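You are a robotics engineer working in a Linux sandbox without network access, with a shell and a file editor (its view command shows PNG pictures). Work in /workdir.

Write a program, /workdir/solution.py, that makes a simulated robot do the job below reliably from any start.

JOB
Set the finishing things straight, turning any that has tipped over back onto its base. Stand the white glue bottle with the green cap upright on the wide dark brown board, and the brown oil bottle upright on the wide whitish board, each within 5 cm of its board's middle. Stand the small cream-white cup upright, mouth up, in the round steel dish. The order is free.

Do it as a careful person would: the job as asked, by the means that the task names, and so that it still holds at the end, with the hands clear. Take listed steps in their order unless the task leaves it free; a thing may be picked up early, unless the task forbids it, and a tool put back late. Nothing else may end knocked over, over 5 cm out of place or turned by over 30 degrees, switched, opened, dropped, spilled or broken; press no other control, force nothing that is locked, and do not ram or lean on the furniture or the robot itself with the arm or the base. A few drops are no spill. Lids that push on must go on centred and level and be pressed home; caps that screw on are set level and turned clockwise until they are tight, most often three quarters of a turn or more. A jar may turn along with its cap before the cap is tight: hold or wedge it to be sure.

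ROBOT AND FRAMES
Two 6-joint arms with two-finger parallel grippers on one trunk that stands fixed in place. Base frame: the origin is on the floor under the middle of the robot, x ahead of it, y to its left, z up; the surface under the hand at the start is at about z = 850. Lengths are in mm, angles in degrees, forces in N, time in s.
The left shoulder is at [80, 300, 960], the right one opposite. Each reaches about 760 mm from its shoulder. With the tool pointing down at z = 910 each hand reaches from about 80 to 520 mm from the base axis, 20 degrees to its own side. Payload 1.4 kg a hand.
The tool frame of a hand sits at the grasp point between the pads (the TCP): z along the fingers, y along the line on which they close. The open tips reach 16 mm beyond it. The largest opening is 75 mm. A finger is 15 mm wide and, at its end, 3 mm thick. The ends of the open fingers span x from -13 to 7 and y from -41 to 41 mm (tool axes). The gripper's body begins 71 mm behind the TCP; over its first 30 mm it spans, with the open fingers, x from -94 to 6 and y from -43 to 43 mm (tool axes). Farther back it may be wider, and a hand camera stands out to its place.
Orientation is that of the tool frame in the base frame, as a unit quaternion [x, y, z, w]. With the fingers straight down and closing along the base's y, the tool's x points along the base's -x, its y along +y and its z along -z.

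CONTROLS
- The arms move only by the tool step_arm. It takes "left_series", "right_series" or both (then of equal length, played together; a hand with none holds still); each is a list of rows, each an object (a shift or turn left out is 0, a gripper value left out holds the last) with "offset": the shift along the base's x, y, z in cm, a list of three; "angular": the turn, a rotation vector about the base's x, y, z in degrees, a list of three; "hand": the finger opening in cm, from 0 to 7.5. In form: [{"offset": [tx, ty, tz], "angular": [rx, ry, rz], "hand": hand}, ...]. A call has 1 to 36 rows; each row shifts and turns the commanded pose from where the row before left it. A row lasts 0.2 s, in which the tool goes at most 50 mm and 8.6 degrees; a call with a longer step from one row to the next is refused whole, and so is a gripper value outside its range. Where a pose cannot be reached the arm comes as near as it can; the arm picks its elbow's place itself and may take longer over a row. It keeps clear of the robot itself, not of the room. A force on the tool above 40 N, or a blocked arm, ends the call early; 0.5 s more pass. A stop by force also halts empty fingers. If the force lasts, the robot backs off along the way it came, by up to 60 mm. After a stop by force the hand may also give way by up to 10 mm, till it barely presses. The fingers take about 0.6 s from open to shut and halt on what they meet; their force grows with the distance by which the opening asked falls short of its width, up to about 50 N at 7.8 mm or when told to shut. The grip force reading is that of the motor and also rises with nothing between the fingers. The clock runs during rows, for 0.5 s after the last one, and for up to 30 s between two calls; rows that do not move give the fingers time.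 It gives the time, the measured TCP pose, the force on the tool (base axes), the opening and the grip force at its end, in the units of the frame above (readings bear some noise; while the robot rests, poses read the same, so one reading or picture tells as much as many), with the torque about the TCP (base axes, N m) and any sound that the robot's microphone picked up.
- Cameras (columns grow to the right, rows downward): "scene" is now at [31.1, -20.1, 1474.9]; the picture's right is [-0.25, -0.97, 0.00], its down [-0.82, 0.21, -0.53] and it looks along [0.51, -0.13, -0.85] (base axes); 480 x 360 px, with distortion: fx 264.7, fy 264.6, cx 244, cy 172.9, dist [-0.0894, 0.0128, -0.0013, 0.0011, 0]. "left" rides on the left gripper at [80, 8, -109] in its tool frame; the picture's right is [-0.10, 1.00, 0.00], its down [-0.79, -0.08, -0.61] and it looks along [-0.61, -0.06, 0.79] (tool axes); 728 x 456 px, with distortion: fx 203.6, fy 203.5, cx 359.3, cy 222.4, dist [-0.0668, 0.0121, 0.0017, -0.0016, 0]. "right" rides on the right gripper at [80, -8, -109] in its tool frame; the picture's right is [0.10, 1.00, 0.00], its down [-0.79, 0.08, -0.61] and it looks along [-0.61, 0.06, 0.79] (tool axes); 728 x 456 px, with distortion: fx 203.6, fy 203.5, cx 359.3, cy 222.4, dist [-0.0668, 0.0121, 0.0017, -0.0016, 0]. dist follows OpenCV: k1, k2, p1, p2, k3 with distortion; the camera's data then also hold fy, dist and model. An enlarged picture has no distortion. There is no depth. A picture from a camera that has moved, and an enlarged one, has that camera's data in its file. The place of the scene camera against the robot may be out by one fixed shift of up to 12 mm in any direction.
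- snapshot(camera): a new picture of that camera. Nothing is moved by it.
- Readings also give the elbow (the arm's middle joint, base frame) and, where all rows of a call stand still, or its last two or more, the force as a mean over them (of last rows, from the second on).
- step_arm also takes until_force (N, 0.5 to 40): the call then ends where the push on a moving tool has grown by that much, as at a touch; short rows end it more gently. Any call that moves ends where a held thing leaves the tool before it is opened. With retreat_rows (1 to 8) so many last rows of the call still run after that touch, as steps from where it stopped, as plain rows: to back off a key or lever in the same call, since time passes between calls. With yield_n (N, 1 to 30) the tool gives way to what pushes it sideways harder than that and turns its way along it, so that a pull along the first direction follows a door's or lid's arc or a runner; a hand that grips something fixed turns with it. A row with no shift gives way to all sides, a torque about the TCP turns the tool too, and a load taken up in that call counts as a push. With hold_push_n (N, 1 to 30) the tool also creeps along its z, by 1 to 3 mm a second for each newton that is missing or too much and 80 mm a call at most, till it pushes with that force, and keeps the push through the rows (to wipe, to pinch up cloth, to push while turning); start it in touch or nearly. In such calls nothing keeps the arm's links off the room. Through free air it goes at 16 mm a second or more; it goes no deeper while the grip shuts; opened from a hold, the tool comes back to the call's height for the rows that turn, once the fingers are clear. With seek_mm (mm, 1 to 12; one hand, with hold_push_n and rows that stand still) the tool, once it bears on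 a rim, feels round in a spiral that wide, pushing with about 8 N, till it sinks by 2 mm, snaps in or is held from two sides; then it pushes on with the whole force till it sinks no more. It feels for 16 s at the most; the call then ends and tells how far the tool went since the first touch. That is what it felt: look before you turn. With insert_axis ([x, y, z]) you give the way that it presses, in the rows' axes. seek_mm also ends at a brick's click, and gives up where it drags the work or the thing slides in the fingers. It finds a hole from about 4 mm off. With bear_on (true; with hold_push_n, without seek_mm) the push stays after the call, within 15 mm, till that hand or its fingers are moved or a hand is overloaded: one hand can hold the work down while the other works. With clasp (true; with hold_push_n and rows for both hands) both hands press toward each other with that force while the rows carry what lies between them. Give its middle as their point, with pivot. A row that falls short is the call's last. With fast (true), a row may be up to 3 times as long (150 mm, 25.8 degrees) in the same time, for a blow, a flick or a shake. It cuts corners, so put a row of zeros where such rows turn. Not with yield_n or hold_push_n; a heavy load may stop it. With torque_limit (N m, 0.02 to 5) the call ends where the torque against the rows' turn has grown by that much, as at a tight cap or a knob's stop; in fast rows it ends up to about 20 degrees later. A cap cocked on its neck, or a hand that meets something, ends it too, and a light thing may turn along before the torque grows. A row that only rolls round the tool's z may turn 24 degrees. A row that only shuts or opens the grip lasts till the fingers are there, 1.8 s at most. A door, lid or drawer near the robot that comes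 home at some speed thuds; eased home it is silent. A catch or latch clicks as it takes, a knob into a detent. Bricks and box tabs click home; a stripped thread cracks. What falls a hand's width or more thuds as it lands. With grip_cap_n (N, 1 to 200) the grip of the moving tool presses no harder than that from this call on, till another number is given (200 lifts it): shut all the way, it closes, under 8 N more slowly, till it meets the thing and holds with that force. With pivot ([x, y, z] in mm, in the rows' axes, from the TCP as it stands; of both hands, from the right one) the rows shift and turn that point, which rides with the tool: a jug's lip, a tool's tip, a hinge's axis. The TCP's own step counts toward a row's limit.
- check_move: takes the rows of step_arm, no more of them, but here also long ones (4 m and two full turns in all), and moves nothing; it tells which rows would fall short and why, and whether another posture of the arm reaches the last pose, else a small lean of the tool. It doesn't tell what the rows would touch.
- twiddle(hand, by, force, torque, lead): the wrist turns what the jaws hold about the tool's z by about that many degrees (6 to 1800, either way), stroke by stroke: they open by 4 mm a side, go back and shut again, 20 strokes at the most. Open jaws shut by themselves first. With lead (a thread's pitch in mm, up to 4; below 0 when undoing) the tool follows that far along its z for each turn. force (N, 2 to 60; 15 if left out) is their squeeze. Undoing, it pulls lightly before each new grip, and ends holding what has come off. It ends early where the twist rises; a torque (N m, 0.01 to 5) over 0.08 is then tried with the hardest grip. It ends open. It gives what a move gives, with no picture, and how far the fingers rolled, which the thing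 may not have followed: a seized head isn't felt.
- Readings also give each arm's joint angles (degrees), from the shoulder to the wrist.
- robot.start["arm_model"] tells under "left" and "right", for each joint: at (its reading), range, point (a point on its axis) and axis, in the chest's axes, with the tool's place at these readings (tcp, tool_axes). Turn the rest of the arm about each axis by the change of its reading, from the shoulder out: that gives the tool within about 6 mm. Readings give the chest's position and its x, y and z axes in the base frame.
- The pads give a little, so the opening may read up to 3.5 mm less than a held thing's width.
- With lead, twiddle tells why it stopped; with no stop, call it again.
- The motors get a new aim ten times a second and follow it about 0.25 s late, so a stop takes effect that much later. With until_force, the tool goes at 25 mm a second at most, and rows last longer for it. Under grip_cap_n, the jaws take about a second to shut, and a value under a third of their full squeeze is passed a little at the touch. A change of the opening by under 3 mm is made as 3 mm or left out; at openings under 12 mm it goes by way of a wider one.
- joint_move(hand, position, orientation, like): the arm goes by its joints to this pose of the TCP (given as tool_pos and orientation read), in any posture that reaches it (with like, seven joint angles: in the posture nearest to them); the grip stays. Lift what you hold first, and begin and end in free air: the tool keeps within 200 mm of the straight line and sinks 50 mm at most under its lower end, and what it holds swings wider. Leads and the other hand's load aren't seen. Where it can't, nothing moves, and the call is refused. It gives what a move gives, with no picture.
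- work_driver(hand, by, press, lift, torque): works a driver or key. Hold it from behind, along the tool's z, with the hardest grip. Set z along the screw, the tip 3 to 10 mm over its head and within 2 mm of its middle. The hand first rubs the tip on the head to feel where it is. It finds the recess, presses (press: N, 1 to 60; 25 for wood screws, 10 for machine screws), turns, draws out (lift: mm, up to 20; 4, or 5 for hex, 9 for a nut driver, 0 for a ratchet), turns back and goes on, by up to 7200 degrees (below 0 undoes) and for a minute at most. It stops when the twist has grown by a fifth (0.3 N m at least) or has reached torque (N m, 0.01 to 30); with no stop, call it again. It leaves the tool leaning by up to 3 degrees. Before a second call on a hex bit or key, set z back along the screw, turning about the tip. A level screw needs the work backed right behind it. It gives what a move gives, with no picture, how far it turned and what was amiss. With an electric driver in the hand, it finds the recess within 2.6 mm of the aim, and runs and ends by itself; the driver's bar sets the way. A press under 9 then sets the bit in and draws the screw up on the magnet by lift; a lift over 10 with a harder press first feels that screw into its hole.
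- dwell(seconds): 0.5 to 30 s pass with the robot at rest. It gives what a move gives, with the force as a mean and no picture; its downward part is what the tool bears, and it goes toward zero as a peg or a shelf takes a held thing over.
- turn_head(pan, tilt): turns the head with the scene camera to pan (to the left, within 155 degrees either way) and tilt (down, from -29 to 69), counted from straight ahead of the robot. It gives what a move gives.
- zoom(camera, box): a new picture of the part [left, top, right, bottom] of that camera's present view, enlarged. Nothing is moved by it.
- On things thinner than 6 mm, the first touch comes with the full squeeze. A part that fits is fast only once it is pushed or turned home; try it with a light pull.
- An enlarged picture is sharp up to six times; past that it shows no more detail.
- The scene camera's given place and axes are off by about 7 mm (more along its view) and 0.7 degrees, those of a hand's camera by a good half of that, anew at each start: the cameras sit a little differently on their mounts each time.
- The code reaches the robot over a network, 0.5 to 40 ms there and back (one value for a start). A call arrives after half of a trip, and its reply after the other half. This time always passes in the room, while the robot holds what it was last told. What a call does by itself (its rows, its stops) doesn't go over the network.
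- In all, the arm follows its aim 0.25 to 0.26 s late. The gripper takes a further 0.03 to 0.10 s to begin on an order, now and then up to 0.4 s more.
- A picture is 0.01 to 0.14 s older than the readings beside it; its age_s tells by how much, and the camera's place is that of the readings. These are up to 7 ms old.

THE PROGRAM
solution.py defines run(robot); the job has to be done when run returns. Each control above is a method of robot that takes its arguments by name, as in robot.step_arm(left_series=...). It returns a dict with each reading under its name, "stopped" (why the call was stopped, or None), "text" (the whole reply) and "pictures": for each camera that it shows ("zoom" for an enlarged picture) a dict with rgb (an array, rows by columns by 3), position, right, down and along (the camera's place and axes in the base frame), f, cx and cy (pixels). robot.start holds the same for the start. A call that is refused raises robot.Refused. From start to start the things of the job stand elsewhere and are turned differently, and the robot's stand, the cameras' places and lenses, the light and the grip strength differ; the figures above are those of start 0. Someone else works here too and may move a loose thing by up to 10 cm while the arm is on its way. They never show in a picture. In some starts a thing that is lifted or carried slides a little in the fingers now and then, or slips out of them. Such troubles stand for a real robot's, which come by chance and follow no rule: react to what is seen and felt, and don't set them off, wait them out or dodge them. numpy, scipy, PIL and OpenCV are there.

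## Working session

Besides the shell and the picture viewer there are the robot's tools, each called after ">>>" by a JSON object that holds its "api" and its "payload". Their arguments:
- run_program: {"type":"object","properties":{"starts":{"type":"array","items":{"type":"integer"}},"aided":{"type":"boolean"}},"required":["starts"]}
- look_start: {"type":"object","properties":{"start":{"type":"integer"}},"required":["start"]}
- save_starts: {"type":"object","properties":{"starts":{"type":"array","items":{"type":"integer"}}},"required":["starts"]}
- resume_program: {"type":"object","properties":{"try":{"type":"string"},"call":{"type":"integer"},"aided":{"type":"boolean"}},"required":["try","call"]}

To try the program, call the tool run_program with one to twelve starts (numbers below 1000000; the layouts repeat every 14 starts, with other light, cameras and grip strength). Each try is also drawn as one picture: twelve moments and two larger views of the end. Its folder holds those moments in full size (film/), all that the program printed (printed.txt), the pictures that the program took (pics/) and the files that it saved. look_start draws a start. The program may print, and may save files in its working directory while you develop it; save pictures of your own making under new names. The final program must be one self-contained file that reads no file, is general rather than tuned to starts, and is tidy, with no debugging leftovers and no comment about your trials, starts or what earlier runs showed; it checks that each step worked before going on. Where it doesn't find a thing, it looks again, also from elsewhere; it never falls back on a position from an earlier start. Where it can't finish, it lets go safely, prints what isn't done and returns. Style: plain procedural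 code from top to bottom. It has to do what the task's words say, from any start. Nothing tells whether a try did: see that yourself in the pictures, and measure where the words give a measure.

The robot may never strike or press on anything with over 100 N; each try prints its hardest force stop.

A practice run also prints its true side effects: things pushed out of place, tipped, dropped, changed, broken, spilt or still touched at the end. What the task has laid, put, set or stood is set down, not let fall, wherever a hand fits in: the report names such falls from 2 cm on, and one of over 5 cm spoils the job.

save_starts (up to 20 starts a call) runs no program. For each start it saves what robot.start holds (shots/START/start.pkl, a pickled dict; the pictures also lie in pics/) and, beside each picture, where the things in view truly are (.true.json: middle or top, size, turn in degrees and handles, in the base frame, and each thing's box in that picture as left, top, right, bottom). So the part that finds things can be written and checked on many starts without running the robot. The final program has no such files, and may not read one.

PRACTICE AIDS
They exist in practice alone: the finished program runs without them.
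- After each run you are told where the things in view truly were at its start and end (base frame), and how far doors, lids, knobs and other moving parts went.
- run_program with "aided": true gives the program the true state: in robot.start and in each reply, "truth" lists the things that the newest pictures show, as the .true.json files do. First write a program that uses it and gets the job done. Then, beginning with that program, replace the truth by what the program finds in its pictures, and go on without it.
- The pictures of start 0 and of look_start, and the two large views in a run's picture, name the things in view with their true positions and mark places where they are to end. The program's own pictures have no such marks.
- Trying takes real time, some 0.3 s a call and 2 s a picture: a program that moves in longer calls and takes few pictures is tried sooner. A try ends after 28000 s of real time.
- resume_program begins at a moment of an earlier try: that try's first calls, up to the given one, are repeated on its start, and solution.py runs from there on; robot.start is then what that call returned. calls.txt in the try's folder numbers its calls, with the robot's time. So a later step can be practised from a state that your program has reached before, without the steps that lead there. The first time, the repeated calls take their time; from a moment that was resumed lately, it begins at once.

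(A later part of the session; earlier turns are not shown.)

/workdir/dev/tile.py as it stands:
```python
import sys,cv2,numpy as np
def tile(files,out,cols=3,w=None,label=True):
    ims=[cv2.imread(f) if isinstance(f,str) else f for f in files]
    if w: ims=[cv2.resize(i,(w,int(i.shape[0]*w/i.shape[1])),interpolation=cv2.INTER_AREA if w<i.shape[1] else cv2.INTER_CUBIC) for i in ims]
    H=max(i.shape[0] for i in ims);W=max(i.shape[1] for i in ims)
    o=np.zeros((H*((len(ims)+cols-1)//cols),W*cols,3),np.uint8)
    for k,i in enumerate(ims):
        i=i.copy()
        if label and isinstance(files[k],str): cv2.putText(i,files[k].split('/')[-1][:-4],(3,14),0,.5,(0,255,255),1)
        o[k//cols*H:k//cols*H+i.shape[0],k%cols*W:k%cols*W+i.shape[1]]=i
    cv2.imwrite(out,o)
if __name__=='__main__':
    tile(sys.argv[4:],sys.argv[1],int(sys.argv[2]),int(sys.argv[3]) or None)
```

View /workdir/dev/t.png

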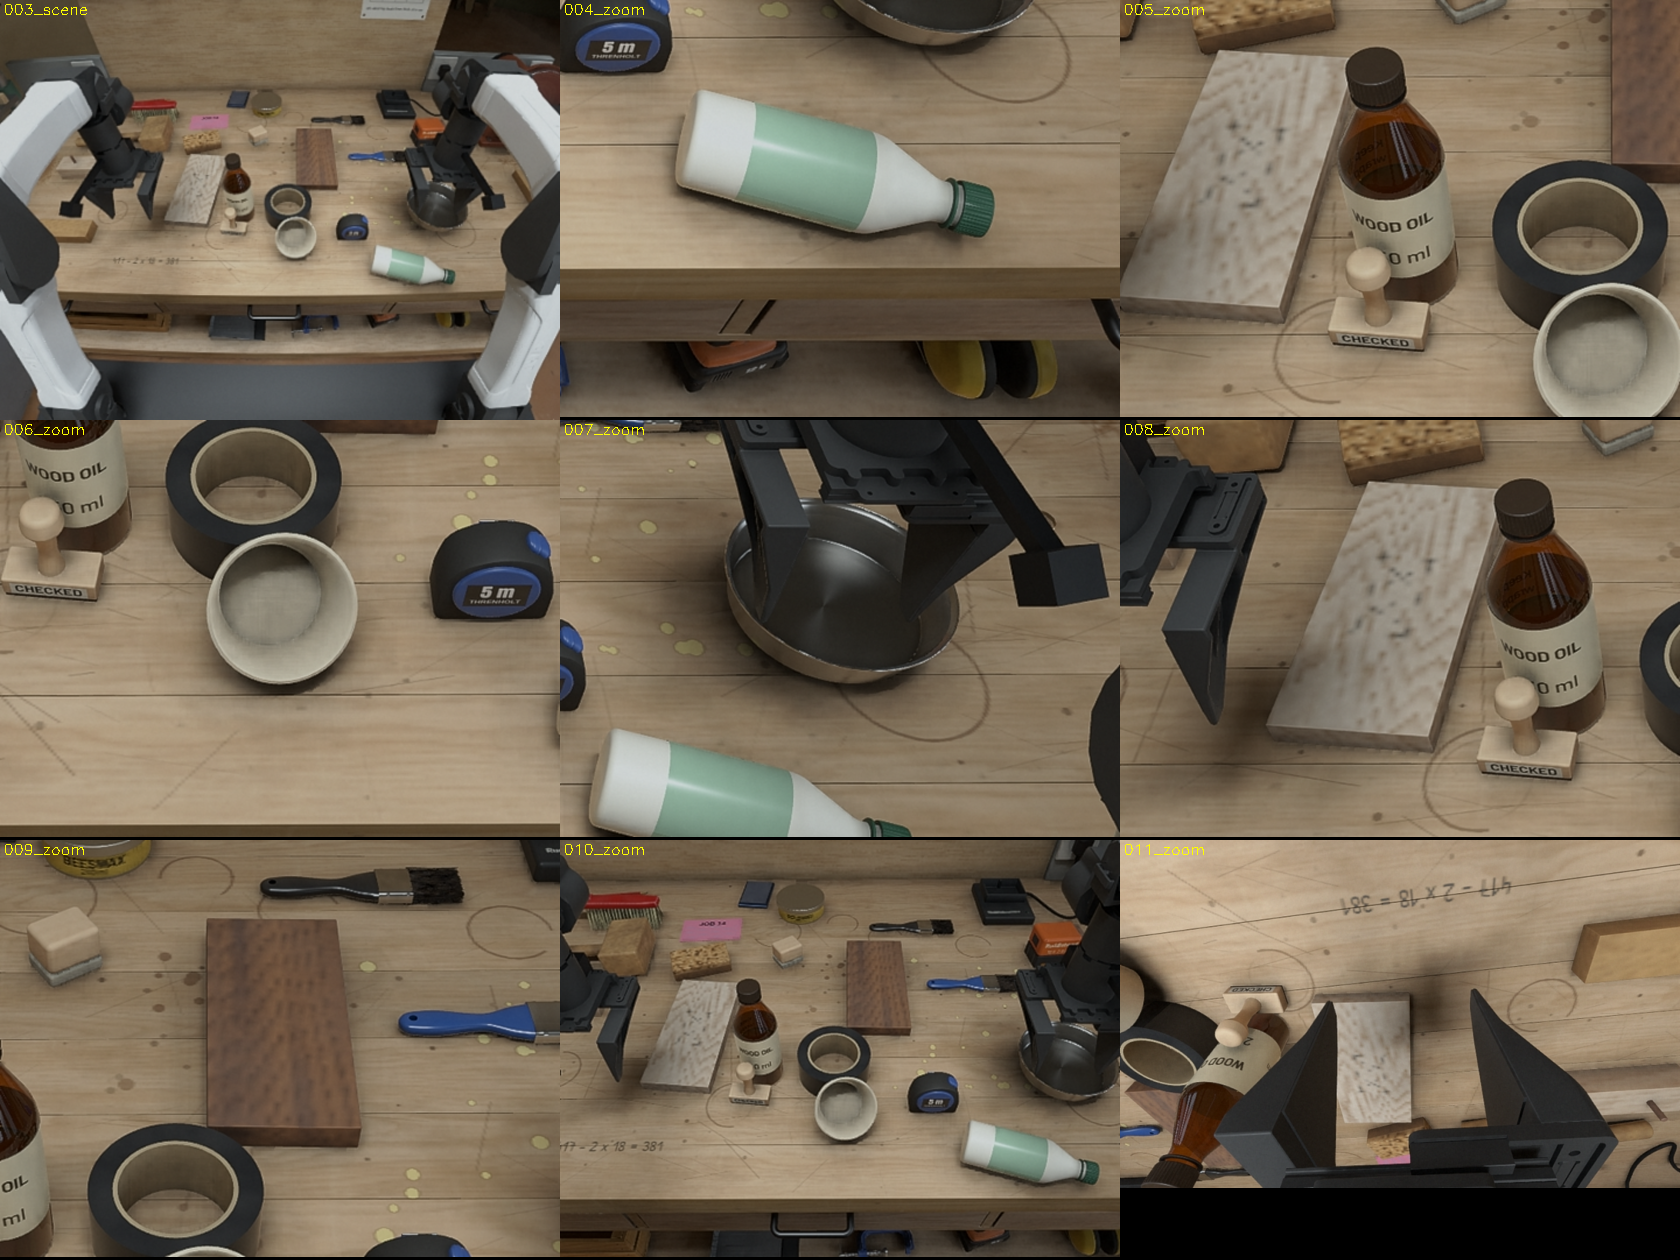

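View /workdir/runs/002_start0/film.png

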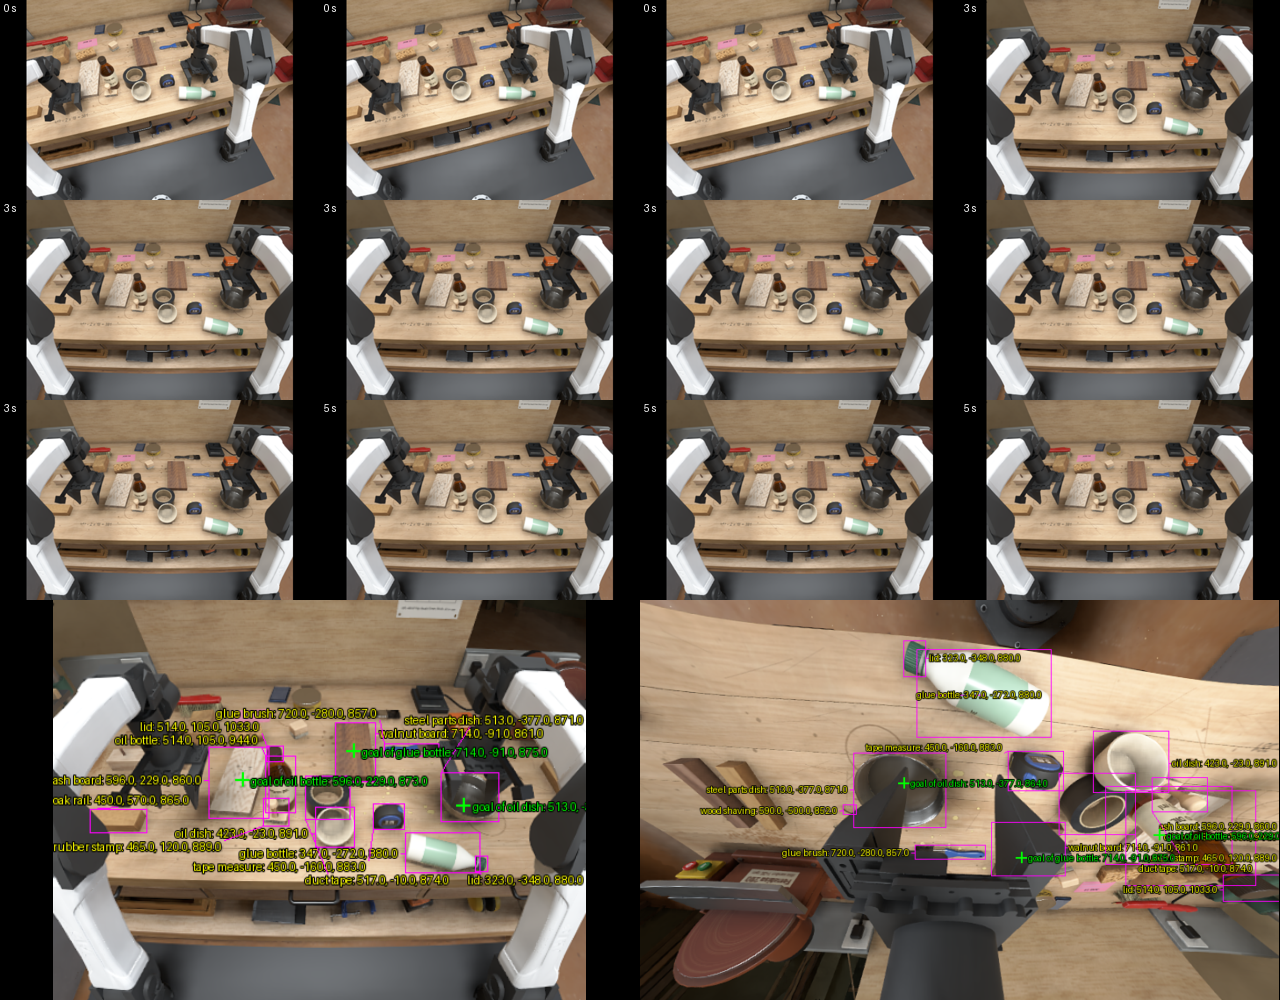

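```bash
cd /workdir; cat > dev/kin.py <<'E'
import numpy as np
from scipy.spatial.transform import Rotation as Rot
SIDE={'right':1,'left':-1}
LO=np.radians([-140,-88,2,-88,-88,-118]);HI=np.radians([140,118,175,88,88,118])
def rot(axis,a):
    return Rot.from_rotvec(np.multiply.outer(a,np.eye(3)[axis])).as_matrix()
def joints(r,h):
    q=np.radians(r[h+'_joint angles']);s=SIDE[h]
    return np.array([s*q[0],q[1],q[3],q[4],s*(q[5]-np.pi/2),s*q[6]])
def fk(h,q):
    q=np.asarray(q);yaw=rot(2,q[...,0])
    def link(a,l): return l*(yaw@rot(1,a))[...,2]
    sh=np.array([60,-300*SIDE[h],960])+20*yaw[...,0]
    el=sh+link(q[...,1],264); wr=el+link(q[...,1]+q[...,2]-np.radians(13.76),252.2)
    ph=q[...,1]+q[...,2]+q[...,3]
    W=wr+link(ph,74)
    R=yaw@rot(1,ph)@rot(0,q[...,4])@rot(2,q[...,5])
    return W+R@np.array([44,0,166.3]),R
def ik(h,p,R):
    W=p-R@np.array([44,0,166.3])-np.array([60,-300*SIDE[h],960])
    yaw=np.arctan2(W[...,1],W[...,0])
    M=rot(2,-yaw)@R
    ph=np.arctan2(M[...,0,2],M[...,2,2])%(2*np.pi); b=-np.arcsin(np.clip(M[...,1,2],-1,1)); r=np.arctan2(M[...,1,0],M[...,1,1])
    x=np.hypot(W[...,0],W[...,1])-20-74*np.sin(ph); z=W[...,2]-74*np.cos(ph)
    c=(x*x+z*z-264**2-252.2**2)/(2*264*252.2)
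    e=np.arccos(np.where(abs(c)<=1,c,np.nan))
    q2=np.arctan2(x,z)-np.arctan2(252.2*np.sin(e),264+252.2*np.cos(e)); q3=e+np.radians(13.76)
    return np.stack([yaw,q2,q3,ph-q2-q3,b,r],-1)
def pose(r,h): return np.array(r[h+'_tool_pos'],float),Rot.from_quat(r[h+'_orientation']).as_matrix()
def tool(az,pitch,roll=0):
    return rot(2,np.radians(az))@rot(1,np.radians(90+pitch))@rot(2,np.radians(roll))
def rows_joint(h,q0,q1,step=35,turn=7):
    n=2
    while True:
        P,R=fk(h,np.linspace(q0,q1,n+1))
        d=np.diff(P,axis=0); w=Rot.from_matrix(R[1:]@R[:-1].transpose(0,2,1)).as_rotvec(degrees=True)
        if np.linalg.norm(d,axis=1).max()<step and np.linalg.norm(w,axis=1).max()<turn: break
        n+=1
    return [{'offset':(a/10).tolist(),'angular':b.tolist()} for a,b in zip(d,w)]
E
cat > dev/t1.py <<'E'
import sys;sys.path.insert(0,'dev')
from kin import *
import pickle
for s in [0,1,6,9,10]:
    d=pickle.load(open(f'shots/{s}/start.pkl','rb'))
    for h in SIDE:
        q=joints(d,h);p,R=fk(h,q);p1,R1=pose(d,h)
        print(s,h,(p-p1).round(1),Rot.from_matrix(R@R1.T).as_rotvec(degrees=True).round(2),np.degrees(ik(h,p,R)-q).round(3), np.degrees(q).round())
        c=d['pictures'][h]; print('   cam in tool',(R1.T@(c['position']-p1)).round(1),(R1.T@c['along']).round(3),c['f'],c['cx'],c['cy'],c['dist'])
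print(np.degrees(ik('right',np.array([250,-480,1000.]),tool(-40,80))))
print(np.degrees(ik('right',np.array([300,-480,1000.]),tool(-35,70))))
E
python3 dev/t1.py
```

```text
0 right [-0.2 -0.4  0.3] [-0.04 -0.04  0.04] [ 0.  0.  0. -0.  0.  0.] [ 0. 27. 93. 60. -0. -0.]
   cam in tool [  79.4   -7.5 -109.3] [-0.609  0.06   0.791] 203.6 359.3 222.4 [-0.0668  0.0121  0.0017 -0.0016  0.    ]
0 left [0.2 0.3 0.3] [ 0.04 -0.06 -0.03] [-0.  0. -0.  0.  0. -0.] [-0. 26. 93. 60.  0.  0.]
   cam in tool [  80.2    7.9 -110. ] [-0.608 -0.06   0.791] 203.6 359.3 222.4 [-0.0668  0.0121  0.0017 -0.0016  0.    ]
1 right [-0.3  0.2  0.1] [-0.06  0.01 -0.06] [-0. -0. -0.  0. -0. -0.] [  0.   8. 118.  54.  -0.  -0.]
   cam in tool [  81.    -6.6 -109.2] [-0.61   0.059  0.79 ] 203.6 359.3 222.4 [-0.0668  0.0121  0.0017 -0.0016  0.    ]
1 left [ 0.  -0.4 -0. ] [0.04 0.03 0.03] [ 0.  0. -0.  0.  0.  0.] [-0. 27. 93. 60.  0.  0.]
   cam in tool [  80.     7.6 -110.1] [-0.609 -0.058  0.791] 203.6 359.3 222.4 [-0.0668  0.0121  0.0017 -0.0016  0.    ]
6 right [0.1 0.4 0.4] [-0.01 -0.03 -0.01] [ 0. -0. -0.  0.  0.  0.] [-39.  28.  90.  60.   1. -39.]
   cam in tool [  80.4   -8.5 -109.1] [-0.609  0.061  0.791] 203.6 359.3 222.4 [-0.0668  0.0121  0.0017 -0.0016  0.    ]
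6 left [ 0. -0. -0.] [-0.04 -0.05  0.  ] [-0.  0. -0.  0. -0. -0.] [ 0. 27. 93. 60. -0.  0.]
   cam in tool [  80.1    7.7 -109.7] [-0.61  -0.058  0.79 ] 203.6 359.3 222.4 [-0.0668  0.0121  0.0017 -0.0016  0.    ]
9 right [-0.4 -0.1  0.1] [-0.08  0.01  0.01] [ 0.  0. -0.  0. -0.  0.] [-40.  28.  91.  60.   0. -39.]
   cam in tool [  81.2   -7.1 -109.4] [-0.609  0.06   0.791] 203.6 359.3 222.4 [-0.0668  0.0121  0.0017 -0.0016  0.    ]
9 left [-0.1  0.5  0. ] [ 0.04  0.03 -0.04] [ 0. -0.  0.  0.  0.  0.] [-0. 27. 93. 60. -1.  0.]
   cam in tool [  80.2    8.4 -110. ] [-0.607 -0.059  0.792] 203.6 359.3 222.4 [-0.0668  0.0121  0.0017 -0.0016  0.    ]
10 right [-0.1  0.3 -0.1] [-0.02  0.06  0.01] [0. 0. 0. 0. 0. 0.] [-41.  28.  92.  60.   1. -41.]
   cam in tool [  79.1   -8.1 -109.1] [-0.61  0.06  0.79] 203.6 359.3 222.4 [-0.0668  0.0121  0.0017 -0.0016  0.    ]
10 left [ 0.  -0.3 -0.1] [-0.06  0.01 -0.04] [ 0.  0.  0. -0. -0.  0.] [-0. 27. 93. 60. -0.  0.]
   cam in tool [  80.1    7.8 -109.8] [-0.61 -0.06  0.79] 203.6 359.3 222.4 [-0.0668  0.0121  0.0017 -0.0016  0.    ]
[-43.27128252  -1.74690035 100.86361091  70.89925589  -0.56775297
  -3.22168988]
[-36.97196953  -2.69973561 102.5594171   60.15122469  -0.67433572
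  -1.85313079]
```

```bash
cd /workdir; cat > dev/exp1.py <<'E'
import pickle,cv2
def proj(p,P):
    d=np.array(P)-p['position']; z=d@p['along']
    return p['cx']+p['f']*(d@p['right'])/z, p['cy']+p['f']*(d@p['down'])/z
def run(robot):
    log=[]; S={'r':robot.start}; cmd={h:joints(robot.start,h) for h in SIDE}
    T={t['name']:t for t in robot.start['truth']}
    def go(h,p,R,tag=''):
        q=ik(h,np.array(p,float),R)
        if not ((q>LO)&(q<HI)).all(): print('bad',tag,np.degrees(q)); return
        rows=rows_joint(h,cmd[h],q); cmd[h]=q
        for i in range(0,len(rows),36): r=robot.step_arm(**{h+'_series':rows[i:i+36]})
        S['r']=r; pp,RR=pose(r,h)
        print(tag,h,len(rows),'err',(pp-p).round(1),Rot.from_matrix(RR@R.T).as_rotvec(degrees=True).round(1),'dq',np.degrees(joints(r,h)-q).round(1),'F',r[h+'_wrist_force'],r['stopped'], 'short' if 'reach' in r['text'] else '')
    def snap(c,tag):
        r=robot.snapshot(camera=c); log.append((tag,{k:v for k,v in S['r'].items() if k!='pictures'},r)); return r['pictures'][c]
    def zoom(box,tag):
        r=robot.zoom(camera='scene',box=box); log.append((tag,{k:v for k,v in S['r'].items() if k!='pictures'},r))
    for h in SIDE:
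        p,R=pose(S['r'],h); go(h,p+[0,0,100],R,'up')
        go(h,[280,-490*SIDE[h],1010],tool(-40*SIDE[h],70),'park')
    r=robot.turn_head(pan=0,tilt=48); S['r']=r
    p=snap('scene','scene')
    T.update({t['name']:t for t in log[-1][2]['truth']})
    for n in ['glue bottle','oil bottle','oil dish','steel parts dish','ash board','walnut board']:
        u,v=proj(p,T[n]['centre']); zoom([u-50,v-40,u+50,v+40],n)
    zoom([70,80,410,280],'wide')
    for i in range(4):
        r=robot.step_arm(right_series=[{}]); print('still',r['right_tool_pos'],r['time_s'])
    for i in range(8):
        r=robot.step_arm(right_series=[{'offset':[0,0,.2]}]); print('up2',r['right_tool_pos'],r['right_wrist_force'])
    for i in range(8):
        r=robot.step_arm(right_series=[{'offset':[0,0,-.2]}]); print('dn2',r['right_tool_pos'],r['right_wrist_force'])
    for i in range(8):
        r=robot.step_arm(right_series=[{'offset':[0,.2,0]}]); print('y2',r['right_tool_pos'],r['right_wrist_force'])
    for i in range(8):
        r=robot.step_arm(right_series=[{'offset':[0,-.2,0]}]); print('y-2',r['right_tool_pos'],r['right_wrist_force'])
    g=np.array(T['glue bottle']['centre']);c=np.array(T['oil dish']['centre']);o=np.array(T['oil bottle']['centre']);w=np.array(T['walnut board']['centre']);d=np.array(T['steel parts dish']['centre'])
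    for tag,p,R in [('g1',g+[0,-20,100],tool(90,75)),('g2',g+[0,-20,60],tool(90,75)),('g3',g+[0,0,100],tool(0,80)),('d1',d+[-60,0,120],tool(0,55)),('w1',[620,-80,1020],tool(20,20)),
                    ('c1',c+[-60,-60,110],tool(35,60)),('c2',c+[-60,-60,80],tool(0,50)),('c3',c+[-40,-80,100],tool(40,70,40)),('c4',c+[-40,-80,100],tool(40,70,-40)),('park',[280,-490,1010],tool(-40,70))]:
        go('right',p,R,tag); snap('right',tag); zoom([70,80,410,280],tag+'_wide')
    for tag,p,R in [('o0',o+[-150,90,100],tool(-20,45)),('o1',o+[-110,40,70],tool(-20,30)),('o2',o+[-70,25,50],tool(-20,30)),('o3',o+[-150,90,100],tool(-20,45)),('a1',[520,300,1020],tool(0,30)),('a2',[400,300,980],tool(0,80))]:
        go('left',p,R,tag); snap('left',tag); zoom([70,80,410,280],tag+'_wide')
    for op in [5,2,0]:
        S['r']=robot.step_arm(left_series=[{'hand':op}]); print(S['r']['left_opening'],S['r']['left_grasp_force'],S['r']['time_s']); snap('left','op%d'%op)
    pickle.dump(log,open('log.pkl','wb'))
E
cat dev/kin.py dev/exp1.py > solution.py
```

```text
(no output)
```

>>> {"api": "run_program", "payload": {"starts": [0,3,7], "aided": true}}

```text
start 0: the program ran to its end; ended at 73 s after 103 calls; force stops 0; side effects: none; picture: runs/003_start0/film.png
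truly, at the start (base frame, mm): glue bottle middle [347.0, -272.0, 880.0], turned -17.0 degrees; walnut board middle [714.0, -91.0, 861.0], turned 179.0 degrees; oil bottle middle [514.0, 105.0, 944.0], turned -90.0 degrees; ash board middle [596.0, 229.0, 860.0], turned -5.0 degrees; oil dish middle [423.0, -23.0, 891.0], turned -85.0 degrees; lid middle [323.0, -348.0, 880.0], turned -17.0 degrees; steel parts dish middle [513.0, -377.0, 871.0], turned 128.0 degrees; tape measure middle [450.0, -160.0, 883.0], turned -90.0 degrees; rubber stamp middle [465.0, 120.0, 889.0], turned -96.0 degrees; lid middle [514.0, 105.0, 1033.0], turned -90.0 degrees; oak rail middle [450.0, 570.0, 865.0], turned -90.0 degrees; wood shaving middle [590.0, -500.0, 852.0], turned -128.0 degrees; duct tape middle [517.0, -10.0, 874.0], turned -90.0 degrees; right dowel middle [670.0, 460.0, 898.0], slid to 0.0 (shut 0.0, open 14.0); glue brush middle [720.0, -280.0, 857.0], turned -90.0 degrees; wood shaving middle [600.0, -570.0, 853.0], turned 8.0 degrees
truly, at the end (base frame, mm): glue bottle middle [347.0, -272.0, 880.0], turned -17.0 degrees; walnut board middle [714.0, -91.0, 861.0], turned 179.0 degrees; oil bottle middle [514.0, 105.0, 944.0], turned -90.0 degrees; ash board middle [596.0, 229.0, 860.0], turned -5.0 degrees; oil dish middle [423.0, -23.0, 891.0], turned -85.0 degrees; spare dish top [513.0, -377.0, 864.0], turned 128.0 degrees; lid middle [323.0, -348.0, 880.0], turned -17.0 degrees; rubber stamp middle [465.0, 120.0, 889.0], turned -96.0 degrees; lid middle [514.0, 105.0, 1033.0], turned -90.0 degrees; steel parts dish middle [513.0, -377.0, 871.0], turned 128.0 degrees; oak rail middle [450.0, 570.0, 865.0], turned -90.0 degrees; right dowel middle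 [670.0, 460.0, 898.0], slid to 0.0 (shut 0.0, open 14.0); wood shaving middle [590.0, -500.0, 852.0], turned -128.0 degrees; duct tape middle [517.0, -10.0, 874.0], turned -90.0 degrees; dowelled rail middle [670.0, 530.0, 870.0], turned -90.0 degrees; oak stick middle [570.0, -680.0, 862.0], turned 0.0 degrees
truly, parts that move: right dowel slides from 0 (shut) to 14 (open) mm: 0 at the start, 0 to 0 on the way, 0 at the end; middle bench drawer slides from 0 (shut) to 360 (open) mm: 0 at the start, 0 to 0 on the way, 0 at the end; vice jaw slides from 0 (shut) to 80 (open) mm: 0 at the start, 0 to 0 on the way, 0 at the end; vice screw bar turns from 0 (shut) to 200 (open) degrees: 0 at the start, 0 to 0 on the way, 0 at the end; right bench drawer slides from 0 (shut) to 360 (open) mm: 0 at the start, 0 to 0 on the way, 0 at the end
.2]
y2 [280.1, -489.3, 1009.2] [2.9, -1.8, 1.6]
y2 [279.7, -487.3, 1008.2] [2.0, -2.5, 1.8]
y2 [280.3, -484.0, 1008.6] [2.9, -4.7, 3.6]
y2 [280.4, -482.5, 1008.6] [1.6, -2.5, 1.9]
y2 [281.0, -481.0, 1008.6] [1.6, -1.9, 2.2]
y2 [281.0, -479.7, 1009.4] [1.9, -2.4, 2.3]
y2 [281.0, -476.8, 1008.8] [2.8, -4.2, 1.5]
y2 [281.0, -474.8, 1009.4] [2.7, -3.0, 2.6]
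y-2 [280.4, -475.9, 1009.1] [1.3, 1.7, 0.3]
y-2 [280.2, -476.2, 1009.1] [0.0, 0.0, 0.1]
y-2 [279.5, -477.4, 1009.0] [0.0, 0.7, -1.1]
y-2 [278.7, -478.5, 1009.1] [-2.8, 3.7, -2.3]
y-2 [278.6, -481.5, 1009.3] [-2.2, 2.8, -2.4]
y-2 [277.9, -483.8, 1009.1] [0.1, 1.3, 1.2]
y-2 [277.9, -485.6, 1009.2] [-2.7, 2.5, -2.0]
y-2 [277.5, -487.3, 1009.0] [-1.9, 3.4, -1.3]
g1 right 19 err [-1.  -2.9  0. ] [-0.5 -0.  -0.6] dq [-0.4 -0.2  0.3 -0.1  0.4  0.3] F [1.5, 0.5, 0.9] None 
g2 right 2 err [ 0.3 -2.3  3.2] [-0.4 -0.4 -0.5] dq [-0.2 -0.4 -0.3  0.2  0.4  0.3] F [2.0, -0.8, 1.7] None 
g3 right 14 err [-2.5  0.2 -1.3] [0.3 0.4 0.3] dq [-0.1 -0.3  0.6  0.  -0.4 -0.2] F [-1.3, -1.0, -1.5] None 
d1 right 5 err [-1.2 -0.3  0.7] [-0.3 -0.2 -0.2] dq [ 0.1 -0.4  0.5 -0.2  0.4  0.1] F [-4.7, 2.2, -0.7] None 
w1 right 11 err [-2.7 -1.7  1.2] [-0.3  0.3  0.2] dq [-0.1 -0.6  0.3  0.7 -0.3 -0.3] F [-8.4, -3.3, -1.9] None 
c1 right 9 err [ 2.8  0.3 -1.5] [-0.  -0.3 -0.3] dq [-0.1  0.4  0.  -0.6  0.3  0.1] F [5.6, 2.5, 1.7] None 
c2 right 6 err [-0.2 -0.1 -1.4] [-0.3  0.4  0.1] dq [-0.1  0.3 -0.3  0.3 -0.2 -0.2] F [2.8, 2.5, 1.8] None 
c3 right 5 err [-1.  -1.1  0.7] [-0.  -0.3 -0.4] dq [-0.  -0.6  0.6 -0.3  0.3  0.3] F [-5.2, -1.8, -2.2] None 
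c4 right 12 err [ 0.5  0.9 -3.3] [-0.1  0.6 -0.5] dq [-0.   0.8 -0.3  0.1 -0.2  0.5] F [2.4, 0.3, 0.1] None 
park right 17 err [ 2.2 -0.9 -2. ] [ 0.1 -0.1  0.5] dq [ 0.1  0.4  0.1 -0.5 -0.2 -0.3] F [3.2, -1.6, 1.8] None 
o0 left 10 err [ 0.5  1.  -2. ] [0.1 0.9 0.3] dq [ 0.3  0.7 -0.4  0.5  0.2 -0. ] F [1.5, 0.2, 1.7] None 
o1 left 3 err [-0.6  1.6  4.4] [ 0.   0.1 -0.2] dq [ 0.4 -0.4 -0.8  1.3  0.6  0.3] F [0.1, 1.3, 2.0] None 
o2 left 2 err [-3.4  1.  -1.1] [ 0.1  0.5 -0.1] dq [-0.  -0.5  0.2  0.9  0.1 -0.1] F [-1.7, -1.0, 1.7] None 
o3 left 4 err [-1.3 -0.5 -5.3] [0.4 0.4 0. ] dq [-0.4 -0.   0.9 -0.4 -0.5 -0.2] F [-1.6, -0.7, -4.7] None 
a1 left 6 err [-1.5 -1.7  0.4] [ 0.2  0.3 -0.6] dq [-0.2 -0.2 -0.1  0.6  0.1  0.4] F [-2.8, 0.1, 0.2] None 
a2 left 8 err [ 0.2 -0.4  0.5] [ 0.  -0.3 -0.2] dq [-0.1 -0.4  0.4 -0.4  0.   0.1] F [0.9, -0.9, 1.6] None 
49.9 0.1 71.5
20.0 0.0 72.5
0.0 39.0 73.4

start 3: the program ran to its end; ended at 70 s after 102 calls; force stops 0; side effects: none; picture: runs/003_start3/film.png
truly, at the start (base frame, mm): glue bottle middle [491.0, -253.0, 879.0], turned -1.0 degrees; walnut board middle [700.0, 10.0, 861.0], turned -82.0 degrees; oil bottle middle [564.0, 155.0, 944.0], turned -90.0 degrees; ash board middle [700.0, 280.0, 860.0], turned -96.0 degrees; oil dish middle [473.0, 27.0, 891.0], turned -85.0 degrees; spare dish top [631.0, -278.0, 864.0], turned -168.0 degrees; lid middle [488.0, -332.0, 878.0], turned -1.0 degrees; rubber stamp middle [515.0, 170.0, 889.0], turned -96.0 degrees; tape measure middle [500.0, -110.0, 883.0], turned -90.0 degrees; steel parts dish middle [631.0, -278.0, 871.0], turned -168.0 degrees; lid middle [564.0, 155.0, 1033.0], turned -90.0 degrees; duct tape middle [567.0, 40.0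, 874.0], turned -90.0 degrees; wood shaving middle [650.0, -520.0, 853.0], turned 8.0 degrees; right bench drawer middle [579.0, -515.0, 695.0], slid to 0.0 (shut 0.0, open 360.0); oak rail middle [500.0, 620.0, 865.0], turned -90.0 degrees; middle bench drawer middle [579.0, 75.0, 695.0], slid to 0.0 (shut 0.0, open 360.0)
truly, at the end (base frame, mm): glue bottle middle [491.0, -253.0, 879.0], turned -1.0 degrees; walnut board middle [700.0, 10.0, 861.0], turned -82.0 degrees; oil bottle middle [564.0, 155.0, 944.0], turned -90.0 degrees; ash board middle [700.0, 280.0, 860.0], turned -96.0 degrees; oil dish middle [473.0, 27.0, 891.0], turned -85.0 degrees; spare dish top [631.0, -278.0, 864.0], turned -168.0 degrees; rubber stamp middle [515.0, 170.0, 889.0], turned -96.0 degrees; lid middle [564.0, 155.0, 1033.0], turned -90.0 degrees; lid middle [488.0, -332.0, 878.0], turned -1.0 degrees; duct tape middle [567.0, 40.0, 874.0], turned -90.0 degrees; vice screw bar middle [285.0, -800.0, 896.0], turned to 0.0 degrees (shut 0.0, open 200.0); vice jaw middle [360.0, -800.0, 920.0], slid to 0.0 (shut 0.0, open 80.0); oak rail middle [500.0, 620.0, 865.0], turned -90.0 degrees; wood shaving middle [640.0, -450.0, 852.0], turned -128.0 degrees; right dowel middle [720.0, 510.0, 898.0], slid to 0.0 (shut 0.0, open 14.0); oak stick middle [620.0, -630.0, 862.0], turned 0.0 degrees
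truly, parts that move: right bench drawer slides from 0 (shut) to 360 (open) mm: 0 at the start, 0 to 0 on the way, 0 at the end; middle bench drawer slides from 0 (shut) to 360 (open) mm: 0 at the start, 0 to 0 on the way, 0 at the end; right dowel slides from 0 (shut) to 14 (open) mm: 0 at the start, 0 to 0 on the way, 0 at the end; vice screw bar turns from 0 (shut) to 200 (open) degrees: 0 at the start, 0 to 0 on the way, 0 at the end; vice jaw slides from 0 (shut) to 80 (open) mm: 0 at the start, 0 to 0 on the way, 0 at the end
3.1, -3.0, 2.2]
y2 [279.9, -489.4, 1008.8] [3.2, -2.4, 1.8]
y2 [280.4, -487.5, 1009.4] [3.0, -4.3, 3.1]
y2 [280.9, -485.8, 1009.8] [2.1, -3.5, 2.1]
y2 [281.1, -483.3, 1009.8] [3.1, -3.4, 2.9]
y2 [280.8, -481.2, 1009.1] [2.4, -2.4, 2.5]
y2 [280.5, -479.4, 1008.3] [-0.2, -1.9, 0.7]
y2 [281.6, -477.4, 1008.6] [1.3, -2.9, 1.7]
y2 [281.7, -475.6, 1009.3] [0.9, -2.2, 2.1]
y-2 [281.3, -476.1, 1009.3] [-0.8, -0.2, -0.7]
y-2 [281.1, -476.7, 1009.3] [0.3, 0.2, 0.2]
y-2 [280.0, -477.9, 1009.2] [0.0, 0.9, -0.1]
y-2 [279.5, -478.9, 1009.1] [-1.8, 3.2, -1.9]
y-2 [278.6, -480.6, 1009.4] [-2.2, 2.8, -2.2]
y-2 [279.0, -482.9, 1008.9] [-1.7, 3.1, -3.2]
y-2 [279.0, -485.0, 1009.3] [-1.1, 2.5, -1.3]
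y-2 [278.1, -487.2, 1009.4] [-1.0, 3.0, -2.0]
bad g1 [  3.51298436  38.81237368  51.34781399  88.89918519 -14.97115391
 -86.36341788]
g2 right 19 err [ 0.2 -1.3  2.4] [-0.4 -0.1 -0.4] dq [-0.  -0.1 -0.5  0.3  0.4  0.4] F [-7.4, -1.6, -2.4] None 
g3 right 14 err [-0.4  0.   1.7] [ 0.2 -0.2  0.1] dq [-0.  -0.5  0.3 -0.1 -0.2 -0.1] F [4.9, -0.3, 2.1] None 
d1 right 4 err [-0.7  3.8 -5.5] [0.2 0.8 0.1] dq [ 0.3  0.6  0.   0.3 -0.1  0.4] F [7.7, 1.0, 3.2] None 
w1 right 7 err [ 0.4  0.6 -7.7] [-0.   1.3 -0.2] dq [ 0.   0.9 -0.5  0.8  0.   0.5] F [-0.4, 0.1, 0.1] None 
c1 right 7 err [ 2.3 -0.7 -7.1] [-0.6  0.6  0.1] dq [-0.2  1.   0.  -0.2  0.  -0.2] F [-0.7, -0.8, -2.2] None 
c2 right 6 err [-0.2 -0.1 -4.6] [-0.6  1.   0.3] dq [-0.2  0.8 -0.5  0.6 -0.4 -0.3] F [3.9, 2.5, 1.4] None 
c3 right 5 err [-1.7  1.2  2.7] [ 0.2 -0.5 -0. ] dq [ 0.2 -0.7  0.5 -0.3  0.2  0.2] F [-8.8, -4.7, -5.2] None 
c4 right 12 err [ 0.9 -0.4 -4.8] [-0.2  0.7 -0.4] dq [-0.2  0.7 -0.2  0.1 -0.2  0.3] F [4.8, 3.8, 2.2] None 
park right 18 err [ 0.   0.2 -0.8] [-0.   0.4  0.4] dq [ 0.3  0.2 -0.1  0.1  0.2 -0.3] F [3.4, -4.2, 3.3] None 
o0 left 10 err [ 0.5 -0.2  0.4] [-0.1  0.4  0.5] dq [-0.1  0.4 -0.5  0.4 -0.3 -0.6] F [1.7, 0.2, 1.9] None 
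o1 left 3 err [1.6 0.9 4.9] [-0.  -0.4 -0.1] dq [ 0.3 -0.1 -0.7  0.3  0.1  0.2] F [2.5, 0.9, 3.3] None 
o2 left 2 err [-2.6  1.3 -2.1] [ 0.2  0.3 -0.3] dq [ 0.2 -0.3  0.5  0.2  0.3  0.3] F [-5.3, 2.6, -1.7] None 
o3 left 4 err [ 0.8 -0.7 -6.2] [-0.   0.4  0. ] dq [-0.2  0.5  0.9 -0.8 -0.  -0.2] F [2.1, 0.2, -1.5] None 
a1 left 4 err [-0.8 -4.1  6.5] [ 0.1 -0.4 -0.7] dq [-0.5 -0.7 -0.4  0.7  0.1  0.3] F [-1.5, -0.7, 2.5] None 
a2 left 8 err [-1.7 -0.8  1.1] [ 0.3 -0.4 -0.3] dq [-0.2 -0.8  0.7 -0.3 -0.2  0.1] F [-6.4, -0.7, -3.2] None 
50.0 0.2 67.9
20.0 0.0 68.8
0.0 46.0 69.7

start 7: the program ran to its end; ended at 71 s after 102 calls; force stops 0; side effects: none; picture: runs/003_start7/film.png
truly, at the start (base frame, mm): glue bottle middle [491.0, -253.0, 879.0], turned -1.0 degrees; walnut board middle [714.0, 8.0, 861.0], turned -91.0 degrees; oil bottle middle [564.0, 155.0, 944.0], turned -90.0 degrees; ash board middle [696.0, 321.0, 860.0], turned 95.0 degrees; oil dish middle [473.0, 27.0, 891.0], turned -85.0 degrees; spare dish top [600.0, -285.0, 864.0], turned 124.0 degrees; lid middle [488.0, -332.0, 878.0], turned -1.0 degrees; rubber stamp middle [515.0, 170.0, 889.0], turned -96.0 degrees; steel parts dish middle [600.0, -285.0, 871.0], turned 124.0 degrees; tape measure middle [500.0, -110.0, 883.0], turned -90.0 degrees; lid middle [564.0, 155.0, 1033.0], turned -90.0 degrees; duct tape middle [567.0, 40.0, 874.0], turned -90.0 degrees; oak rail middle [500.0, 620.0, 865.0], turned -90.0 degrees; wood shaving middle [650.0, -520.0, 853.0], turned 8.0 degrees; right bench drawer middle [579.0, -515.0, 695.0], slid to 0.0 (shut 0.0, open 360.0); middle bench drawer middle [579.0, 75.0, 695.0], slid to 0.0 (shut 0.0, open 360.0)
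truly, at the end (base frame, mm): glue bottle middle [491.0, -253.0, 879.0], turned -1.0 degrees; walnut board middle [714.0, 8.0, 861.0], turned -91.0 degrees; oil bottle middle [564.0, 155.0, 944.0], turned -90.0 degrees; ash board middle [696.0, 321.0, 860.0], turned 95.0 degrees; oil dish middle [473.0, 27.0, 891.0], turned -85.0 degrees; spare dish top [600.0, -285.0, 864.0], turned 124.0 degrees; rubber stamp middle [515.0, 170.0, 889.0], turned -96.0 degrees; lid middle [564.0, 155.0, 1033.0], turned -90.0 degrees; lid middle [488.0, -332.0, 878.0], turned -1.0 degrees; duct tape middle [567.0, 40.0, 874.0], turned -90.0 degrees; vice screw bar middle [285.0, -800.0, 896.0], turned to 0.0 degrees (shut 0.0, open 200.0); vice jaw middle [360.0, -800.0, 920.0], slid to 0.0 (shut 0.0, open 80.0); oak rail middle [500.0, 620.0, 865.0], turned -90.0 degrees; right dowel middle [720.0, 510.0, 898.0], slid to 0.0 (shut 0.0, open 14.0); wood shaving middle [640.0, -450.0, 852.0], turned -128.0 degrees; oak stick middle [620.0, -630.0, 862.0], turned 0.0 degrees
truly, parts that move: right bench drawer slides from 0 (shut) to 360 (open) mm: 0 at the start, 0 to 0 on the way, 0 at the end; middle bench drawer slides from 0 (shut) to 360 (open) mm: 0 at the start, 0 to 0 on the way, 0 at the end; right dowel slides from 0 (shut) to 14 (open) mm: 0 at the start, 0 to 0 on the way, 0 at the end; vice screw bar turns from 0 (shut) to 200 (open) degrees: 0 at the start, 0 to 0 on the way, 0 at the end; vice jaw slides from 0 (shut) to 80 (open) mm: 0 at the start, 0 to 0 on the way, 0 at the end
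 [4.1, -3.6, 3.3]
y2 [279.2, -488.7, 1009.1] [2.1, -2.4, 1.7]
y2 [279.0, -487.4, 1008.6] [3.9, -4.6, 3.8]
y2 [279.3, -486.4, 1009.0] [1.7, -3.4, 1.8]
y2 [279.4, -483.9, 1009.8] [1.4, -2.3, 1.3]
y2 [280.0, -482.5, 1009.4] [1.9, -2.5, 2.6]
y2 [281.0, -480.3, 1010.0] [2.3, -2.7, 2.2]
y2 [281.1, -477.9, 1009.6] [1.2, -3.3, 1.1]
y2 [281.2, -474.8, 1009.3] [1.0, -3.4, 1.6]
y-2 [280.9, -475.3, 1009.3] [2.0, -0.9, -0.1]
y-2 [280.2, -476.0, 1009.3] [0.3, 0.3, -1.3]
y-2 [279.4, -477.4, 1009.3] [-2.2, 2.4, -2.2]
y-2 [279.2, -478.9, 1009.4] [-1.2, 1.8, -3.0]
y-2 [279.8, -482.0, 1009.9] [-1.5, 2.8, -2.9]
y-2 [279.8, -484.0, 1009.9] [-1.0, 3.2, -3.5]
y-2 [279.3, -485.9, 1009.7] [-2.7, 2.7, -2.9]
y-2 [278.8, -488.6, 1009.4] [-1.9, 4.3, -3.7]
bad g1 [  3.51298436  38.81237368  51.34781399  88.89918519 -14.97115391
 -86.36341788]
g2 right 19 err [ 0.3 -2.5  2. ] [-0.  -0.3 -0.5] dq [-0.3 -0.4  0.1 -0.1  0.1  0.2] F [-11.5, -0.6, -3.9] None 
g3 right 14 err [-0.9  0.   1.3] [ 0.3 -0.3  0.1] dq [-0.1 -0.8  1.  -0.6 -0.4 -0.2] F [-7.9, -1.3, -2.9] None 
d1 right 4 err [ 1.   4.3 -3.8] [0.2 0.7 0.1] dq [ 0.5  0.8 -0.5  0.4  0.   0.4] F [6.9, 2.2, 3.3] None 
w1 right 7 err [-1.  -0.9  9.1] [ 0.5 -0.3 -0.2] dq [-0.1 -0.8 -0.5  0.8 -0.1  0.3] F [3.6, 1.2, 3.8] None 
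c1 right 7 err [ 2.9 -2.4 -8.9] [-0.7  0.5  0. ] dq [-0.4  0.8  0.7 -0.6 -0.1 -0.5] F [-3.8, -2.9, -4.0] None 
c2 right 6 err [ 1.  -0.8 -4.3] [-0.6  0.6  0.3] dq [-0.2  0.7 -0.2  0.  -0.1 -0.5] F [5.6, 4.4, 1.9] None 
c3 right 5 err [-1.   2.1  2. ] [ 0.1 -0.6 -0.1] dq [ 0.4 -0.6  0.5 -0.5  0.4  0.4] F [-7.8, -4.2, -4.4] None 
c4 right 12 err [ 0.4  0.6 -5.7] [-0.   0.9 -0.5] dq [-0.2  0.8 -0.1  0.1 -0.3  0.6] F [5.5, 4.4, 1.5] None 
park right 18 err [ 0.9  1.7 -1.7] [-0.   0.2  0.7] dq [ 0.5  0.   0.3 -0.1 -0.  -0.4] F [1.8, 0.4, 0.5] None 
o0 left 10 err [ 0.6  3.3 -0.9] [0.2 0.4 0.6] dq [ 0.5  0.4 -0.2  0.3 -0.1  0. ] F [3.8, 1.1, 3.4] None 
o1 left 3 err [-0.6  0.6  4. ] [-0.1 -0.4 -0.2] dq [ 0.2 -0.5 -0.2  0.3  0.3  0.2] F [1.3, 0.6, 2.6] None 
o2 left 2 err [-3.7  2.3 -2.9] [ 0.2  0.4 -0.2] dq [ 0.3 -0.5  0.8  0.2  0.4  0.3] F [-5.7, 2.1, -0.1] None 
o3 left 4 err [ 0.6 -1.6 -5.3] [0.3 0.6 0.2] dq [-0.5  0.5  0.6 -0.5 -0.6 -0.4] F [1.9, -2.4, -1.7] None 
a1 left 4 err [ 0.5 -1.8  5.5] [ 0.  -0.5 -0.5] dq [-0.1 -0.4 -0.5  0.4  0.4  0.2] F [-0.9, 0.5, 2.8] None 
a2 left 8 err [-1.2  0.3 -0.5] [ 0.  -0.3 -0.1] dq [-0.  -0.6  0.9 -0.6  0.   0.1] F [-7.0, -0.9, -3.6] None 
49.9 0.0 69.1
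20.0 0.0 70.0
0.0 40.9 71.0
```

```bash
cd /workdir; ls runs/003_start0 runs/003_start0/pics | tr '\n' ' '; python3 dev/tile.py dev/t.png 3 600 $(ls runs/003_start0/pics/*_right.png | tail -n +2 | head -9) $(ls runs/003_start0/pics/*_left.png | tail -n +2 | head -9); python3 dev/tile.py dev/t2.png 4 480 $(ls runs/003_start3/pics/*_zoom.png | head -8) $(ls runs/003_start7/pics/*_zoom.png | head -8)
```

```text
runs/003_start0: calls.txt film film.png log.pkl pics printed.txt solution.py  runs/003_start0/pics: 000_left.json 000_left.png 000_right.json 000_right.png 000_scene.json 000_scene.png 007_scene.json 007_scene.png 008_zoom.json 008_zoom.png 009_zoom.json 009_zoom.png 010_zoom.json 010_zoom.png 011_zoom.json 011_zoom.png 012_zoom.json 012_zoom.png 013_zoom.json 013_zoom.png 014_zoom.json 014_zoom.png 058_right.json 058_right.png 059_zoom.json 059_zoom.png 061_right.json 061_right.png 062_zoom.json 062_zoom.png 064_right.json 064_right.png 065_zoom.json 065_zoom.png 068_right.json 068_right.png 069_zoom.json 069_zoom.png 071_right.json 071_right.png 072_zoom.json 072_zoom.png 075_right.json 075_right.png 076_zoom.json 076_zoom.png 078_right.json 078_right.png 079_zoom.json 079_zoom.png 081_right.json 081_right.png 082_zoom.json 082_zoom.png 085_right.json 085_right.png 086_zoom.json 086_zoom.png 088_right.json 088_right.png 089_zoom.json 089_zoom.png 092_left.json 092_left.png 093_zoom.json 093_zoom.png 095_left.json 095_left.png 096_zoom.json 096_zoom.png 098_left.json 098_left.png 099_zoom.json 099_zoom.png 101_left.json 101_left.png 102_zoom.json 102_zoom.png 105_left.json 105_left.png 106_zoom.json 106_zoom.png 108_left.json 108_left.png 109_zoom.json 109_zoom.png 111_left.json 111_left.png 113_left.json 113_left.png 116_left.json 116_left.png 
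```

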